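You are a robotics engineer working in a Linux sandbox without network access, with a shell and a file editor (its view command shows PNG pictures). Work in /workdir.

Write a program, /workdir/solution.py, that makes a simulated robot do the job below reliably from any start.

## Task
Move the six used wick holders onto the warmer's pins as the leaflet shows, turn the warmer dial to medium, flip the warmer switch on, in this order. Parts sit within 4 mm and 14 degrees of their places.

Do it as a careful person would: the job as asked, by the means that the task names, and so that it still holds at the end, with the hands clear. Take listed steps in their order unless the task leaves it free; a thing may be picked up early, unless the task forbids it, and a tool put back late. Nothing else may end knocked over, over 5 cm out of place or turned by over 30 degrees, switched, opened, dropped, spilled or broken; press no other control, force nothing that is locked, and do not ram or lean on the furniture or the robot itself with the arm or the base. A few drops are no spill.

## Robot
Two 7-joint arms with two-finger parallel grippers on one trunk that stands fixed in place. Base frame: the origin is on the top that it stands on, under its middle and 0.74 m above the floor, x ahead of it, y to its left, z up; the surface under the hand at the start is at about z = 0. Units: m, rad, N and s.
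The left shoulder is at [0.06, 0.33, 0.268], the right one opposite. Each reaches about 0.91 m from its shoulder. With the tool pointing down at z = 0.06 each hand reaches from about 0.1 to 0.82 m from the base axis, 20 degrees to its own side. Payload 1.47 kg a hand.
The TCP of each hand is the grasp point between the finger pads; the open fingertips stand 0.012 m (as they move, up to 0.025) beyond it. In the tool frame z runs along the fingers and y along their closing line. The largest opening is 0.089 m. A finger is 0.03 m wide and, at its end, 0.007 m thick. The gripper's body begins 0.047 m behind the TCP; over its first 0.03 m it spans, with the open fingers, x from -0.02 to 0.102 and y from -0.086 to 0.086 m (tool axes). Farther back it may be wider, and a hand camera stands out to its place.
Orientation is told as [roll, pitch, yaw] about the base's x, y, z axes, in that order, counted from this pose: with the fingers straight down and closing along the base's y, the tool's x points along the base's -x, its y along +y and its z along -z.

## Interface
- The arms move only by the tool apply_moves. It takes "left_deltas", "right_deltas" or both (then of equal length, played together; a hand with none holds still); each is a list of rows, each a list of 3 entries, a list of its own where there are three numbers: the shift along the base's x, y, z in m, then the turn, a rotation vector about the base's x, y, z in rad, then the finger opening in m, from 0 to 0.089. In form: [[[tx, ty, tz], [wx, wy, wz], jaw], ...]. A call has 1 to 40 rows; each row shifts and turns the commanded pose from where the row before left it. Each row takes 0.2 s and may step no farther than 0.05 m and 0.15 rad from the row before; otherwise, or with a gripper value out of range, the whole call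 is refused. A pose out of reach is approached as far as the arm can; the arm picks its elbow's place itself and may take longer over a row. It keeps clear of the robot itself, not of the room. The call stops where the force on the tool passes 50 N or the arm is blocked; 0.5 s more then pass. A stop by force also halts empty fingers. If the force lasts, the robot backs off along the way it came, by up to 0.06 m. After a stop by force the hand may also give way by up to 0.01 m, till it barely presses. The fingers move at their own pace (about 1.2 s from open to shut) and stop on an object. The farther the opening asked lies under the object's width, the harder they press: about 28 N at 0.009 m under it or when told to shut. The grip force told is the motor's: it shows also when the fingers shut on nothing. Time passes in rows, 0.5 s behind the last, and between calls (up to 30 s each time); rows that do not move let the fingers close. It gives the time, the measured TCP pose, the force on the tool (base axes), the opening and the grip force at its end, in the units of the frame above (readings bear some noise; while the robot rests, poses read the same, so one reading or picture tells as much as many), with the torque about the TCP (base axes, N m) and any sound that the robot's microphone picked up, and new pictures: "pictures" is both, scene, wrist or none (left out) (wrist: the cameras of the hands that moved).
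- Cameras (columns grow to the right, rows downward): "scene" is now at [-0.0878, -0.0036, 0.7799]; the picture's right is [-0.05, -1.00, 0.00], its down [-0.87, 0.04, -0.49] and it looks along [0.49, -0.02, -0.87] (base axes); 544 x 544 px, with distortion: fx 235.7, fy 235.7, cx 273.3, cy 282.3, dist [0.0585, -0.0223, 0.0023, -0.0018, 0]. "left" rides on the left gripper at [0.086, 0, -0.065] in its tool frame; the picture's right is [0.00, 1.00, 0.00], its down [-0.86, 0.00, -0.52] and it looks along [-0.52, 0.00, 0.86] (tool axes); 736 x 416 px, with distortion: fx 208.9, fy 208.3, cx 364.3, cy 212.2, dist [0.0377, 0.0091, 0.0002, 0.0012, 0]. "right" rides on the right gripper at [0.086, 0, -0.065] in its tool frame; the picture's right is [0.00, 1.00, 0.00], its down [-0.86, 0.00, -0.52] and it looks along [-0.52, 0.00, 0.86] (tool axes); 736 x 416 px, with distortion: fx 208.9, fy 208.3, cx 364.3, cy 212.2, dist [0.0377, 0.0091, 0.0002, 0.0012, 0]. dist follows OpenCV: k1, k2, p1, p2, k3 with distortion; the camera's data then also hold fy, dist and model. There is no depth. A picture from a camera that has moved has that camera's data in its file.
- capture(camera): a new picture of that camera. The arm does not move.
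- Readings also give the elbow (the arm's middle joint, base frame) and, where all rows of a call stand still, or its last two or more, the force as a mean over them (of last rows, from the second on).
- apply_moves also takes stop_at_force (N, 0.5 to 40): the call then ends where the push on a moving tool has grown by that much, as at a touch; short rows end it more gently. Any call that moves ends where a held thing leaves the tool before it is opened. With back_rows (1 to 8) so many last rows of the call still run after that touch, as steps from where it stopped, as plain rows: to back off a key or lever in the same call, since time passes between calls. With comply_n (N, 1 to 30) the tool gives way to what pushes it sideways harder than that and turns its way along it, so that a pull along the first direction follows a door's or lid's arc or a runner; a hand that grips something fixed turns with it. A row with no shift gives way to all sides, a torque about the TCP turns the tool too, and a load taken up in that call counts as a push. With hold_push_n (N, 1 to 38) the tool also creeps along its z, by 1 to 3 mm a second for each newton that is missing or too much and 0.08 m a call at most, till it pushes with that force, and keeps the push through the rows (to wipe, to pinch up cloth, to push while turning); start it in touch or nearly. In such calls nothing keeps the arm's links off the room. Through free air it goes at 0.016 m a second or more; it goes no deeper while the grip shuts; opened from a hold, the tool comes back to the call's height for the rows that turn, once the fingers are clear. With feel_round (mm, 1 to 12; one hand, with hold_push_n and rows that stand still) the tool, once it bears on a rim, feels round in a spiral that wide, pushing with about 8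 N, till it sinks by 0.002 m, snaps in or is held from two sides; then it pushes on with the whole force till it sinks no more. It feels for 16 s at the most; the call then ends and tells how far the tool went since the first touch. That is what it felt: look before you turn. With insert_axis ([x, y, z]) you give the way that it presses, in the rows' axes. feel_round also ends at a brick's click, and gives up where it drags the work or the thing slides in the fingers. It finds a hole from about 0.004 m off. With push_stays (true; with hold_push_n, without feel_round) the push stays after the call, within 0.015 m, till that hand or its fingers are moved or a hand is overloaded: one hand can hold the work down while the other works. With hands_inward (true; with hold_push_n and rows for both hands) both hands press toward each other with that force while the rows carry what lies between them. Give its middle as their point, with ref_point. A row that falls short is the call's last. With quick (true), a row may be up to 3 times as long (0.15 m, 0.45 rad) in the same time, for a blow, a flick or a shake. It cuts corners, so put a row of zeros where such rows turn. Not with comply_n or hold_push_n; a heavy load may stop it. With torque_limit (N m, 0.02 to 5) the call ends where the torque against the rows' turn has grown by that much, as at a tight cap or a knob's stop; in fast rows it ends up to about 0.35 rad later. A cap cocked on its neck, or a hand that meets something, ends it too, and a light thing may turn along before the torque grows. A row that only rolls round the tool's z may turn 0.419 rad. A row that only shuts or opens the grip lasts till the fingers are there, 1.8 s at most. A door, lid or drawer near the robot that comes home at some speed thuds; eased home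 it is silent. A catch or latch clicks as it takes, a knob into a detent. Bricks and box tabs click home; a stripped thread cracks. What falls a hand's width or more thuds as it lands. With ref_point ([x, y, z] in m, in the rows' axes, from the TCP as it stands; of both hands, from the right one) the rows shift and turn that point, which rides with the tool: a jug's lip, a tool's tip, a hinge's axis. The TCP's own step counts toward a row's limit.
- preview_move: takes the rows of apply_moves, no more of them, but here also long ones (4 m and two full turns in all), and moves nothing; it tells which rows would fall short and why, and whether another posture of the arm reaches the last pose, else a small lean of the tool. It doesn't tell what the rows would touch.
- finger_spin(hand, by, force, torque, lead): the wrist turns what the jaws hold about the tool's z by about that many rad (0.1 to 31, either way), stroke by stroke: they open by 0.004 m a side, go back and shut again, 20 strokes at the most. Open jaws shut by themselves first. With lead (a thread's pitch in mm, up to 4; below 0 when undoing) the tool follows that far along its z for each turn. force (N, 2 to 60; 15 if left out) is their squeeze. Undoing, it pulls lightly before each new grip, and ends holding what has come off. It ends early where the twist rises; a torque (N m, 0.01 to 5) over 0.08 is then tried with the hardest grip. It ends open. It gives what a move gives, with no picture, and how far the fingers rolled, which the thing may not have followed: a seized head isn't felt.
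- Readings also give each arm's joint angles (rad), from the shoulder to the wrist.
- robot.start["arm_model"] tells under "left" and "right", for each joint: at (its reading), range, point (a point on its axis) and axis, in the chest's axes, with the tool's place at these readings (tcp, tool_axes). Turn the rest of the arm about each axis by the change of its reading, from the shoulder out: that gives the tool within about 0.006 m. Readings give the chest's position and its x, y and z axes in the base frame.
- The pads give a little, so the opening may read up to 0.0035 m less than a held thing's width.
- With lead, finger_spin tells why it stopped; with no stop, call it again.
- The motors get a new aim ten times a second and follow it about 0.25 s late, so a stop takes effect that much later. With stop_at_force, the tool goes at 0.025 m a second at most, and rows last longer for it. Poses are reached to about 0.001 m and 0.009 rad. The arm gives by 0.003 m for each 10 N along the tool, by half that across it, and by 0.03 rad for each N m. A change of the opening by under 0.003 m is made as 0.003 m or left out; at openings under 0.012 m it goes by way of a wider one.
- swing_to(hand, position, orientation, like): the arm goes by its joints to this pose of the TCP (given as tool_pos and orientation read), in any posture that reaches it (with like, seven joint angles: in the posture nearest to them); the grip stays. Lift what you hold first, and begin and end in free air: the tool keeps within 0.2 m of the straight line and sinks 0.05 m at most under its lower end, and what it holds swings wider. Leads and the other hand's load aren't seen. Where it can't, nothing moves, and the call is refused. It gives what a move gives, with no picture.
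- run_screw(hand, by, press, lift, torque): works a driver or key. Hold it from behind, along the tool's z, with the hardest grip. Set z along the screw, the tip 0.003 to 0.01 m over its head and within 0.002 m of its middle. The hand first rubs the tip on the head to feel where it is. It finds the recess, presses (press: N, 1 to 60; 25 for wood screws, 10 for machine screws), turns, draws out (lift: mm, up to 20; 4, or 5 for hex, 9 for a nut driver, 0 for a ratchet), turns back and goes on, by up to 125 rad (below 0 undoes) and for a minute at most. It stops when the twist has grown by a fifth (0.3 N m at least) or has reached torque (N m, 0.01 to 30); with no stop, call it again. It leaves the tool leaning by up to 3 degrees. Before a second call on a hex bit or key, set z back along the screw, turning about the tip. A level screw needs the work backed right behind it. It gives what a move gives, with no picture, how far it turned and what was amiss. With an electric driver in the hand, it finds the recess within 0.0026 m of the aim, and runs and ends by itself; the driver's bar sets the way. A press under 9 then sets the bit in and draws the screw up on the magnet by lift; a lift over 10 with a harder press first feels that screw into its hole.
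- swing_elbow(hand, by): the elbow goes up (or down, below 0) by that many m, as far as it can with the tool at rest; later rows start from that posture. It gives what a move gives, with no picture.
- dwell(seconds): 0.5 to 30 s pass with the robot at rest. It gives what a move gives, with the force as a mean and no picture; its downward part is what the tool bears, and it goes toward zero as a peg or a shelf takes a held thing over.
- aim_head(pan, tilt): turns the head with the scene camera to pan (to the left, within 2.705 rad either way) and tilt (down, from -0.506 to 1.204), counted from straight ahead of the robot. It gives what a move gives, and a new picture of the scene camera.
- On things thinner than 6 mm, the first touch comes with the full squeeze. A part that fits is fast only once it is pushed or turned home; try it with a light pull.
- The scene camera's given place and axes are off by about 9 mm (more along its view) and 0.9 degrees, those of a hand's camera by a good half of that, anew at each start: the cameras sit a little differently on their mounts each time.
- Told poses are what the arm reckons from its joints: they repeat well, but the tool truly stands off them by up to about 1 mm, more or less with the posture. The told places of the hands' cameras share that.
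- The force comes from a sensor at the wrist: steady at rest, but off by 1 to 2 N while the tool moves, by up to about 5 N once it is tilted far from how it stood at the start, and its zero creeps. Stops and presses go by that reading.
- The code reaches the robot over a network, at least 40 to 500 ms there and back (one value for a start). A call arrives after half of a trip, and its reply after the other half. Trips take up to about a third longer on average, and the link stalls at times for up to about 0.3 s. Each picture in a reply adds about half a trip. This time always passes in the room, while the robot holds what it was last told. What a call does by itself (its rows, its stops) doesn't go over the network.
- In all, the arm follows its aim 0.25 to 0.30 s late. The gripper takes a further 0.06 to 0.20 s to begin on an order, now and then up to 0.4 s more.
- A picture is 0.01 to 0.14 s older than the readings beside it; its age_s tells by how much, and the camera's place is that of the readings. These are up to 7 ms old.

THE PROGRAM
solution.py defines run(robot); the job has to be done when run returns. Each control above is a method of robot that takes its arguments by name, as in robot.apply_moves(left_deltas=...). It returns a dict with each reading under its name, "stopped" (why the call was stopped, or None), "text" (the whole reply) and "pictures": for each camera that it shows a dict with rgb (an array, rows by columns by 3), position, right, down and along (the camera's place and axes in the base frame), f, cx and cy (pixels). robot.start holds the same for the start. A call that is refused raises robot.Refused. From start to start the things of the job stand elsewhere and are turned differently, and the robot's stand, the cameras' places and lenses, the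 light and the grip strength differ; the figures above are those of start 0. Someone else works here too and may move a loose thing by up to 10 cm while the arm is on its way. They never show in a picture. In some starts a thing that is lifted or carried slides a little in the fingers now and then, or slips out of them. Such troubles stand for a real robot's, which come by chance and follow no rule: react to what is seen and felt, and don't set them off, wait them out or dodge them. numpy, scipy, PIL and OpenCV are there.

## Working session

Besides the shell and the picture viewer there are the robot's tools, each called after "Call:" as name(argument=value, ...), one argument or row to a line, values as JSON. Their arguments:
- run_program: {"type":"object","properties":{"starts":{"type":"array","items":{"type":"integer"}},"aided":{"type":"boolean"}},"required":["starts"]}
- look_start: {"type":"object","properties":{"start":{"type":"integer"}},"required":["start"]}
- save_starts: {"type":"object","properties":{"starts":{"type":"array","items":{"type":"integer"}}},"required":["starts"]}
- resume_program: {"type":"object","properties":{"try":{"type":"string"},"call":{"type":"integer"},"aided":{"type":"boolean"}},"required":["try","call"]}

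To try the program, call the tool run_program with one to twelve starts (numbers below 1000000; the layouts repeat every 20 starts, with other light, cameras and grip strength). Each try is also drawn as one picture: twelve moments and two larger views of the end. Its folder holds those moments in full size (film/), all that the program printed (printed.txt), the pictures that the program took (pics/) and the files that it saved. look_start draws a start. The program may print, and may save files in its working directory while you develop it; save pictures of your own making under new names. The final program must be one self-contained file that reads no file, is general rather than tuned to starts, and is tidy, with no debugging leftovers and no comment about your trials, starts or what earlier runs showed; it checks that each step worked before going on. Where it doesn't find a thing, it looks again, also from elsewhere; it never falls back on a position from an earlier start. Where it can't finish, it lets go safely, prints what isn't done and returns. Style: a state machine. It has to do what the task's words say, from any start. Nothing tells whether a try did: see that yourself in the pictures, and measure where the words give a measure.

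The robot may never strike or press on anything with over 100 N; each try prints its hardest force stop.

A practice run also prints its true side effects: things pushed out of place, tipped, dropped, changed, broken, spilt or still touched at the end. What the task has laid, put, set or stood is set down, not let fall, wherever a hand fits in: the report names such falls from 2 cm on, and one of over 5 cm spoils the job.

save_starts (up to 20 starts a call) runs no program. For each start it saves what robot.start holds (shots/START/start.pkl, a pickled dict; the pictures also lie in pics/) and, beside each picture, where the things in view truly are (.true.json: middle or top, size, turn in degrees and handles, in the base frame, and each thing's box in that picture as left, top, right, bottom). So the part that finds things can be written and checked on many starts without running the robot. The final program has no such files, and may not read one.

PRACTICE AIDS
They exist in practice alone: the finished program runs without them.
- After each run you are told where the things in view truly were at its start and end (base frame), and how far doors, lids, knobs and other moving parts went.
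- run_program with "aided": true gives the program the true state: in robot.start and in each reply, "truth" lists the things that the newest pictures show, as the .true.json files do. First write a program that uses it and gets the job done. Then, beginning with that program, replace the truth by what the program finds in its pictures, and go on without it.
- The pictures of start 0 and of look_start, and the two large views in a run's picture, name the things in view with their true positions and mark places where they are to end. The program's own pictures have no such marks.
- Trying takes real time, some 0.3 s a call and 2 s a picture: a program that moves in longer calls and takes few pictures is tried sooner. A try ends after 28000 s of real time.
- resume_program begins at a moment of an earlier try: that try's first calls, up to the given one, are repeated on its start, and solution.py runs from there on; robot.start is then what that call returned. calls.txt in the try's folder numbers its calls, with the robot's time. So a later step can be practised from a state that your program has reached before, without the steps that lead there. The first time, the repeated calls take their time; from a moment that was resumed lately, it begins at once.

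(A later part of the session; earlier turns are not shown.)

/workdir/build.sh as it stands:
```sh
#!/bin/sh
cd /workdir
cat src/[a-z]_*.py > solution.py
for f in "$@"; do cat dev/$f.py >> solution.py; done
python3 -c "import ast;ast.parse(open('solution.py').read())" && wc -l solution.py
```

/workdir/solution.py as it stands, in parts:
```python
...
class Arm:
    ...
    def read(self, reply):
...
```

Call:
run_program(
  starts=[312,314,315,316,317],
  aided=true,
)

```text
start 312: the program ran to its end; ended at 514 s after 237 calls; force stops 0; side effects: none; picture: runs/027_start312/film.png
truly, at the start (base frame, m): used wick holder middle [0.246, 0.233, 0.088], turned 21.0 degrees; used wick holder middle [0.425, 0.232, 0.088], turned -14.0 degrees; used wick holder middle [0.365, 0.385, 0.088], turned -23.0 degrees; used wick holder middle [0.191, -0.24, 0.088], turned 47.0 degrees; used wick holder middle [0.345, -0.204, 0.088], turned -37.0 degrees; used wick holder middle [0.4, -0.369, 0.088], turned 43.0 degrees; warmer dial middle [0.247, 0.0, 0.066], turned to 0.0 degrees (shut 0.0, open 210.0); warmer switch middle [0.247, -0.085, 0.058], turned to -0.0 degrees (shut 0.0, open 24.0); cured candle middle [0.425, 0.232, 0.053], turned -111.0 degrees; cured candle middle [0.365, 0.385, 0.053], turned -89.0 degrees; cured candle middle [0.246, 0.233, 0.053], turned -57.0 degrees; cured candle middle [0.345, -0.204, 0.053], turned -122.0 degrees; cured candle middle [0.191, -0.24, 0.053], turned -57.0 degrees; leaflet middle [0.612, 0.025, 0.133], turned -95.0 degrees; cured candle middle [0.4, -0.369, 0.053], turned -69.0 degrees
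truly, at the end (base frame, m): used wick holder middle [0.356, 0.063, 0.082], turned 0.0 degrees; used wick holder middle [0.356, 0.104, 0.082], turned -1.0 degrees; used wick holder middle [0.356, 0.021, 0.082], turned 1.0 degrees; used wick holder middle [0.2, -0.257, 0.088], turned 45.0 degrees; used wick holder middle [0.355, -0.02, 0.082], turned 0.0 degrees; used wick holder middle [0.355, -0.064, 0.082], turned 0.0 degrees; warmer dial middle [0.247, 0.0, 0.066], turned to 0.0 degrees (shut 0.0, open 210.0); warmer switch middle [0.247, -0.085, 0.058], turned to -0.0 degrees (shut 0.0, open 24.0); cured candle middle [0.365, 0.385, 0.053], turned -89.0 degrees; cured candle middle [0.4, -0.369, 0.053], turned -69.0 degrees; cured candle middle [0.246, 0.233, 0.053], turned -57.0 degrees; cured candle middle [0.191, -0.24, 0.053], turned -57.0 degrees; cured candle middle [0.345, -0.204, 0.053], turned -122.0 degrees; cured candle middle [0.425, 0.232, 0.053], turned -111.0 degrees
truly, parts that move: warmer dial turns from 0 (shut) to 210 (open) degrees: 0 at the start, 0 to 0 on the way, 0 at the end; warmer switch turns from 0 (shut) to 24 (open) degrees: -0 at the start, -0 to -0 on the way, -0 at the end
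drop pin 0 jar at [0.424 0.244] -> [([0.425, 0.255, 0.087], 0.0, 8)]
drop pin 4 jar at [ 0.2   -0.254] -> [([0.2, -0.257, 0.088], 45.0, 6)]
!! straddle   move right [ 0.1601 -0.2967  0.155 ] [-2.36  0.    0.  ] {} -> [ 0.1734 -0.2826  0.1547] [-2.35  0.    0.  ] gap 0.0355 F [0.1 0.  0.2] None t=323.7 []
!! straddle   move right [ 0.1601 -0.2967  0.155 ] [-2.36  0.    0.  ] {} -> [ 0.1721 -0.2837  0.1547] [-2.35  0.    0.  ] gap 0.0355 F [ 0.2 -0.2  0.2] None t=324.5 []
!! straddle   move right [ 0.1601 -0.2968  0.155 ] [-2.36  0.    0.  ] {} -> [ 0.1729 -0.283   0.1545] [-2.36  0.    0.  ] gap 0.0358 F [0.1 0.  0.4] None t=353.0 []
!! straddle   move right [ 0.1601 -0.2968  0.155 ] [-2.36  0.    0.  ] {} -> [ 0.1728 -0.283   0.1545] [-2.36 -0.    0.  ] gap 0.0358 F [0.2 0.  0.1] None t=353.8 []
Giving up: could not find a holder for pin 6
Not done: holder on pin 6 from the left, dial at medium, switch on
unusual: {'survey': 6, 'approach': 9, 'straddle': 9, 'pinch': 7, 'recover': 2, 'search': 3, 'carry_over': 5, 'line_up': 5, 'thread': 5, 'release': 5, 'look_again': 2, 'give_up': 1} touches 5

start 314: the program ran to its end; ended at 822 s after 360 calls; force stops 0; side effects: none; picture: runs/027_start314/film.png
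truly, at the start (base frame, m): used wick holder middle [0.234, 0.207, 0.088], turned 9.0 degrees; used wick holder middle [0.446, 0.225, 0.088], turned 26.0 degrees; used wick holder middle [0.303, 0.352, 0.088], turned -61.0 degrees; used wick holder middle [0.234, -0.24, 0.088], turned 1.0 degrees; used wick holder middle [0.432, -0.21, 0.088], turned -14.0 degrees; used wick holder middle [0.349, -0.394, 0.088], turned 56.0 degrees; warmer dial middle [0.247, 0.0, 0.066], turned to 0.0 degrees (shut 0.0, open 210.0); warmer switch middle [0.247, -0.085, 0.058], turned to -0.0 degrees (shut 0.0, open 24.0); cured candle middle [0.446, 0.225, 0.053], turned -71.0 degrees; cured candle middle [0.432, -0.21, 0.053], turned -99.0 degrees; cured candle middle [0.303, 0.352, 0.053], turned -127.0 degrees; cured candle middle [0.234, 0.207, 0.053], turned -69.0 degrees; cured candle middle [0.234, -0.24, 0.053], turned -103.0 degrees; leaflet middle [0.64, -0.019, 0.133], turned -91.0 degrees; cured candle middle [0.349, -0.394, 0.053], turned -56.0 degrees
truly, at the end (base frame, m): used wick holder middle [0.356, 0.105, 0.082], turned 1.0 degrees; used wick holder middle [0.355, 0.064, 0.082], turned 0.0 degrees; used wick holder middle [0.354, 0.178, 0.004], turned -9.0 degrees; used wick holder middle [0.285, -0.122, 0.075], turned 29.0 degrees; used wick holder middle [0.356, -0.022, 0.082], turned 1.0 degrees; used wick holder middle [0.355, -0.106, 0.085], turned 0.0 degrees; warmer dial middle [0.247, 0.0, 0.066], turned to 0.0 degrees (shut 0.0, open 210.0); warmer switch middle [0.247, -0.085, 0.058], turned to -0.0 degrees (shut 0.0, open 24.0); cured candle middle [0.349, -0.394, 0.053], turned -56.0 degrees; cured candle middle [0.303, 0.352, 0.053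], turned -127.0 degrees; cured candle middle [0.234, -0.24, 0.053], turned -103.0 degrees; cured candle middle [0.234, 0.207, 0.053], turned -69.0 degrees; cured candle middle [0.446, 0.225, 0.053], turned -71.0 degrees; cured candle middle [0.432, -0.21, 0.053], turned -99.0 degrees
truly, parts that move: warmer dial turns from 0 (shut) to 210 (open) degrees: 0 at the start, 0 to 0 on the way, 0 at the end; warmer switch turns from 0 (shut) to 24 (open) degrees: -0 at the start, -0 to -0 on the way, -0 at the end
drop pin 2 f=0.58 at [0.334 0.161] -> [([0.354, 0.178, 0.004], -9.0, 180)]
Giving up: could not find a holder for pin 3
drop pin 4 f=0.66 at [ 0.313 -0.124] -> [([0.285, -0.122, 0.074], 29.0, 18)]
Giving up: could not pick up a holder for pin 5
Not done: holder on pin 3 from the left, holder on pin 5 from the left, dial at medium, switch on
unusual: {'survey': 5, 'approach': 18, 'straddle': 15, 'pinch': 15, 'carry_over': 4, 'line_up': 4, 'thread': 4, 'release': 4, 'recover': 11, 'search': 13, 'look_again': 2, 'give_up': 2} touches 4

start 315: the program ran to its end; ended at 419 s after 191 calls; force stops 0; side effects: none; picture: runs/027_start315/film.png
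truly, at the start (base frame, m): used wick holder middle [0.246, 0.271, 0.088], turned -42.0 degrees; used wick holder middle [0.444, 0.27, 0.088], turned -20.0 degrees; used wick holder middle [0.257, 0.399, 0.088], turned -49.0 degrees; used wick holder middle [0.222, -0.177, 0.088], turned 36.0 degrees; used wick holder middle [0.404, -0.139, 0.088], turned -43.0 degrees; used wick holder middle [0.274, -0.319, 0.088], turned 6.0 degrees; warmer dial middle [0.247, 0.05, 0.066], turned to 0.0 degrees (shut 0.0, open 210.0); warmer switch middle [0.247, -0.035, 0.058], turned to -0.0 degrees (shut 0.0, open 24.0); cured candle middle [0.246, 0.271, 0.053], turned -120.0 degrees; cured candle middle [0.257, 0.399, 0.053], turned -115.0 degrees; cured candle middle [0.444, 0.27, 0.053], turned -117.0 degrees; cured candle middle [0.404, -0.139, 0.053], turned -128.0 degrees; leaflet middle [0.656, 0.028, 0.133], turned -93.0 degrees; cured candle middle [0.222, -0.177, 0.053], turned -68.0 degrees
truly, at the end (base frame, m): used wick holder middle [0.354, 0.112, 0.082], turned 0.0 degrees; used wick holder middle [0.355, 0.155, 0.082], turned 0.0 degrees; used wick holder middle [0.355, 0.07, 0.082], turned 0.0 degrees; used wick holder middle [0.355, -0.013, 0.082], turned 0.0 degrees; used wick holder middle [0.354, 0.029, 0.082], turned 0.0 degrees; used wick holder middle [0.359, -0.107, 0.042], turned 27.0 degrees; warmer dial middle [0.247, 0.05, 0.066], turned to 0.0 degrees (shut 0.0, open 210.0); warmer switch middle [0.247, -0.035, 0.058], turned to -0.0 degrees (shut 0.0, open 24.0); cured candle middle [0.257, 0.399, 0.053], turned -115.0 degrees; cured candle middle [0.274, -0.319, 0.053], turned -106.0 degrees; cured candle middle [0.246, 0.271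, 0.053], turned -120.0 degrees; cured candle middle [0.444, 0.27, 0.053], turned -117.0 degrees; cured candle middle [0.222, -0.177, 0.053], turned -68.0 degrees; cured candle middle [0.404, -0.139, 0.053], turned -128.0 degrees
truly, parts that move: warmer dial turns from 0 (shut) to 210 (open) degrees: 0 at the start, 0 to 0 on the way, 0 at the end; warmer switch turns from 0 (shut) to 24 (open) degrees: -0 at the start, -0 to -0 on the way, -0 at the end
drop pin 2 f=0.90 at [0.345 0.105] -> [([0.354, 0.114, 0.082], -1.0, 0), ([0.345, 0.098, 0.084], -23.0, 2)]
slid 2 [ 0  0 -5 17 27 15]
drop pin 5 f=0.67 at [ 0.328 -0.143] -> []
Giving up: could not find a holder for pin 6
Not done: holder on pin 6 from the left, dial at medium, switch on
unusual: {'approach': 7, 'straddle': 7, 'pinch': 7, 'carry_over': 5, 'line_up': 5, 'thread': 5, 'release': 5, 'recover': 2, 'search': 2, 'give_up': 1} touches 5

start 316: the program ran to its end; ended at 819 s after 364 calls; force stops 0; side effects: none; picture: runs/027_start316/film.png
truly, at the start (base frame, m): used wick holder middle [0.248, 0.16, 0.088], turned 10.0 degrees; used wick holder middle [0.444, 0.105, 0.088], turned -2.0 degrees; used wick holder middle [0.441, 0.222, 0.088], turned 16.0 degrees; used wick holder middle [0.231, -0.333, 0.088], turned -12.0 degrees; used wick holder middle [0.394, -0.317, 0.088], turned -41.0 degrees; used wick holder middle [0.388, -0.459, 0.088], turned -9.0 degrees; warmer dial middle [0.247, -0.1, 0.066], turned to 0.0 degrees (shut 0.0, open 210.0); warmer switch middle [0.247, -0.185, 0.058], turned to -0.0 degrees (shut 0.0, open 24.0); cured candle middle [0.248, 0.16, 0.053], turned -68.0 degrees; cured candle middle [0.444, 0.105, 0.053], turned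 -99.0 degrees; cured candle middle [0.394, -0.317, 0.053], turned -126.0 degrees; cured candle middle [0.231, -0.333, 0.053], turned -116.0 degrees; cured candle middle [0.441, 0.222, 0.053], turned -50.0 degrees; leaflet middle [0.639, -0.043, 0.133], turned -88.0 degrees
truly, at the end (base frame, m): used wick holder middle [0.356, -0.036, 0.082], turned 6.0 degrees; used wick holder middle [0.355, 0.005, 0.082], turned 0.0 degrees; used wick holder middle [0.363, -0.065, 0.082], turned 7.0 degrees; used wick holder middle [0.303, -0.299, 0.004], turned -39.0 degrees; used wick holder middle [0.354, -0.121, 0.082], turned -1.0 degrees; used wick holder middle [0.355, -0.162, 0.082], turned -1.0 degrees; warmer dial middle [0.247, -0.1, 0.066], turned to 0.0 degrees (shut 0.0, open 210.0); warmer switch middle [0.247, -0.185, 0.058], turned to -0.0 degrees (shut 0.0, open 24.0); cured candle middle [0.388, -0.459, 0.053], turned -121.0 degrees; cured candle middle [0.23, -0.334, 0.053], turned -116.0 degrees; cured candle middle [0.394, -0.317, 0.053], turned -126.0 degrees; cured candle middle [0.441, 0.222, 0.053], turned -50.0 degrees; cured candle middle [0.248, 0.16, 0.053], turned -68.0 degrees; cured candle middle [0.444, 0.105, 0.053], turned -99.0 degrees
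truly, parts that move: warmer dial turns from 0 (shut) to 210 (open) degrees: 0 at the start, 0 to 0 on the way, 0 at the end; warmer switch turns from 0 (shut) to 24 (open) degrees: -0 at the start, -0 to -0 on the way, -0 at the end
slid 0 [ -2   0  -1   2 -21  -6]
drop pin 2 f=0.96 at [ 0.359 -0.067] -> [([0.356, -0.036, 0.082], 0.0, 0), ([0.363, -0.066, 0.083], 2.0, 4)]
Giving up: could not find a holder for pin 3
drop pin 4 f=0.54 at [ 0.298 -0.24 ] -> []
Giving up: could not find a holder for pin 6
Not done: holder on pin 3 from the left, holder on pin 6 from the left, dial at medium, switch on
unusual: {'survey': 7, 'approach': 13, 'straddle': 13, 'pinch': 9, 'carry_over': 4, 'line_up': 5, 'thread': 5, 'release': 4, 'recover': 5, 'search': 9, 'look_again': 4, 'give_up': 2} touches 5

start 317: the program ran to its end; ended at 592 s after 248 calls; force stops 0; side effects: none; picture: runs/027_start317/film.png
truly, at the start (base frame, m): used wick holder middle [0.25, 0.146, 0.088], turned 11.0 degrees; used wick holder middle [0.44, 0.102, 0.088], turned 24.0 degrees; used wick holder middle [0.269, 0.284, 0.088], turned -58.0 degrees; used wick holder middle [0.276, -0.313, 0.088], turned 37.0 degrees; used wick holder middle [0.406, -0.3, 0.088], turned -23.0 degrees; used wick holder middle [0.429, -0.46, 0.088], turned -2.0 degrees; warmer dial middle [0.247, -0.1, 0.066], turned to 0.0 degrees (shut 0.0, open 210.0); warmer switch middle [0.247, -0.185, 0.058], turned to -0.0 degrees (shut 0.0, open 24.0); cured candle middle [0.406, -0.3, 0.053], turned -108.0 degrees; cured candle middle [0.276, -0.313, 0.053], turned -67.0 degrees; cured candle middle [0.429, -0.46, 0.053], turned -114.0 degrees; cured candle middle [0.44, 0.102, 0.053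], turned -73.0 degrees; leaflet middle [0.639, -0.064, 0.133], turned -86.0 degrees; cured candle middle [0.25, 0.146, 0.053], turned -67.0 degrees
truly, at the end (base frame, m): used wick holder middle [0.255, 0.08, 0.004], turned -6.0 degrees; used wick holder middle [0.355, 0.005, 0.082], turned 0.0 degrees; used wick holder middle [0.355, -0.037, 0.082], turned 0.0 degrees; used wick holder middle [0.289, -0.292, 0.087], turned 31.0 degrees; used wick holder middle [0.354, -0.122, 0.082], turned 0.0 degrees; used wick holder middle [0.355, -0.163, 0.082], turned -1.0 degrees; warmer dial middle [0.247, -0.1, 0.066], turned to 0.0 degrees (shut 0.0, open 210.0); warmer switch middle [0.247, -0.185, 0.058], turned to -0.0 degrees (shut 0.0, open 24.0); cured candle middle [0.269, 0.284, 0.053], turned -124.0 degrees; cured candle middle [0.429, -0.46, 0.053], turned -114.0 degrees; cured candle middle [0.276, -0.313, 0.053], turned -67.0 degrees; cured candle middle [0.406, -0.3, 0.053], turned -108.0 degrees; cured candle middle [0.249, 0.149, 0.053], turned -67.0 degrees; cured candle middle [0.44, 0.102, 0.053], turned -73.0 degrees
truly, parts that move: warmer dial turns from 0 (shut) to 210 (open) degrees: 0 at the start, 0 to 0 on the way, 0 at the end; warmer switch turns from 0 (shut) to 24 (open) degrees: -0 at the start, -0 to -0 on the way, -0 at the end
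drop pin 1 f=0.15 at [0.265 0.119] -> [([0.255, 0.08, 0.004], -6.0, 180)]
Giving up: could not find a holder for pin 3
drop pin 4 f=0.08 at [ 0.282 -0.301] -> [([0.289, -0.292, 0.087], 31.0, 157)]
A holder seems to lie upside down at [ 0.29 -0.29  0.08]
A holder seems to lie upside down at [ 0.29 -0.29  0.08]
Giving up: could not find a holder for pin 6
Not done: holder on pin 3 from the left, holder on pin 6 from the left, dial at medium, switch on
unusual: {'survey': 8, 'approach': 10, 'carry_over': 4, 'line_up': 4, 'thread': 4, 'release': 4, 'recover': 2, 'search': 5, 'look_again': 4, 'give_up': 2} touches 4
```

```bash
cd /workdir && ./build.sh && diff solution_v024.py solution.py | grep '^[>]' | cut -c1-140; python3 - <<'EOF'
import ast,re,collections
src=open('/workdir/solution.py').read(); t=ast.parse(src)
names=[n.name for n in ast.walk(t) if isinstance(n,(ast.FunctionDef,ast.ClassDef))]
names+=[x.id for n in t.body if isinstance(n,ast.Assign) for tg in n.targets for x in ast.walk(tg) if isinstance(x,ast.Name)]
print('used once only:',[n for n in set(names) if len(re.findall(r'\b'+n+r'\b',src))<2])
print('longest line',max(map(len,src.splitlines())), '| file access:',re.findall(r'open\(|pickle|truth|\.load|imread',src))
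EOF
```

```text
925 solution.py
> # Places along a holder to pinch it at, each with the opening that straddles it there: the waist, else an end.
> PINCH_PLACES = ((0.0, STRADDLE), (-0.056, 0.036), (0.056, 0.036))
> def fit_displaced(view, holder, shifts, lifts):
>     """The pose and score of a holder that may have shifted along its length, risen or sunk, and tipped."""
>     steps = [[x, 0, z, 0, tip, 0] for x in shifts for z in lifts for tip in np.arange(-0.5, 0.51, 0.025)]
>     return best_of([view], holder @ nudge(steps), [0.001, 0.0005, 0.0012, 0.02, 0.02, 0.015])
> 
> 
> def fit_held(view, grip):
>     """The pose and score of a holder that was pinched at `grip` and may have slid in the fingers since."""
>     return fit_displaced(view, view.hand @ grip, (-0.0015, 0, 0.0015), np.arange(-0.016, 0.0091, 0.0006))
> 
> 
> def sits_at(view, seat):
>     """Whether the picture shows a holder lying at this seat, rather than none or one caught high on the pin."""
>     holder, score = fit_holder([view], seat, [0.0015, 0.0015, 0.001, 0.02, 0.02, 0.08])
>     off = step_between(seat, holder)
>     if score < SURE or np.linalg.norm(off[:3]) > 0.0035 or np.linalg.norm(off[3:]) > np.radians(11):
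>         return False
>     _, caught = fit_displaced(view, holder, (-0.005, 0, 0.005), np.arange(0.006, PIN_HEIGHT, 0.0008))
>     return caught < score + 0.08
>     def let_go(self):
>         self.set_jaw(float(np.clip(self.gap + 0.007, STRADDLE, OPEN)))
> 
>         self.wicks = []                # where holders were lifted from
>         self.pinched = None            # the held holder's pose in the hand, as intended
>         self.grip = None               # the same, as last measured
>             print("A holder seems to lie upside down at", self.holder[:3, 3].round(2))
>         return self.straddle
>     def spike_in_way(self, hand, jaw):
>         """Whether a pin or a bared wick stands beside the holder, where the fingers would come down and shut."""
>         spikes = [self.seat(pin)[:3, 3] for pin in range(len(PINS_Y))] + self.wicks
>         x, y, _ = np.abs(carry(np.linalg.inv(hand), spikes)).T
>         return np.any((x < FINGER_HALF + 0.004) & (y > 0.004) & (y < jaw / 2 + 0.01))
> 
>     def straddle(self):
>         """Lowers the fingers around the holder, at the first place where they get low enough to pinch it."""
>         for along, jaw in PINCH_PLACES:
>             self.pinched = pose([along, 0, 0]) @ PINCH
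>             position, angles = arm.pose_to_put(self.pinched, levelled(self.holder))
>             if self.spike_in_way(pose(position, *angles), jaw):
>                 continue
>             if along and not arm.travel([*position[:2], CARRY_Z], angles, jaw):
>                 continue
>             if not arm.move(position, angles, pace=0.003, touch=4):
>                 arm.shift([0, 0, 0.001])
>             view = arm.look()
>             holder, score = fit_holder([view], self.holder, SLIGHT_DOUBT)
>             x, y, z = carry(np.linalg.inv(view.hand), holder[:3, 3])
>             if score < SURE or np.hypot(x - along, y) > 0.005:
>                 break
>             if z + level(abs(along) - FINGER_HALF) > 0.0025 - FINGERTIP:
>                 self.grip = pose([x, 0, z], np.pi)
>                 return self.pinch
>         return self.look_again
> 
>     def pinch(self):
>         """Shuts the fingers on the holder and lifts it straight off its wick."""
>         self.wicks.append(self.holder[:3, 3])
>         self.arm.set_jaw(SQUEEZE)
>             self.arm.rise(CARRY_Z, pace=0.012)
>         return self.arm.jaw == SQUEEZE and 0.011 < self.arm.gap < 0.033
>         self.arm.let_go()
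>         holder, score = fit_held(view, self.pinched)
>         arm.let_go()
>         return sits_at(view, self.seat(pin, recheck_warmer(view, self.arm.warmer)))
>             self.arm.let_go()
used once only: []
longest line 130 | file access: []
```

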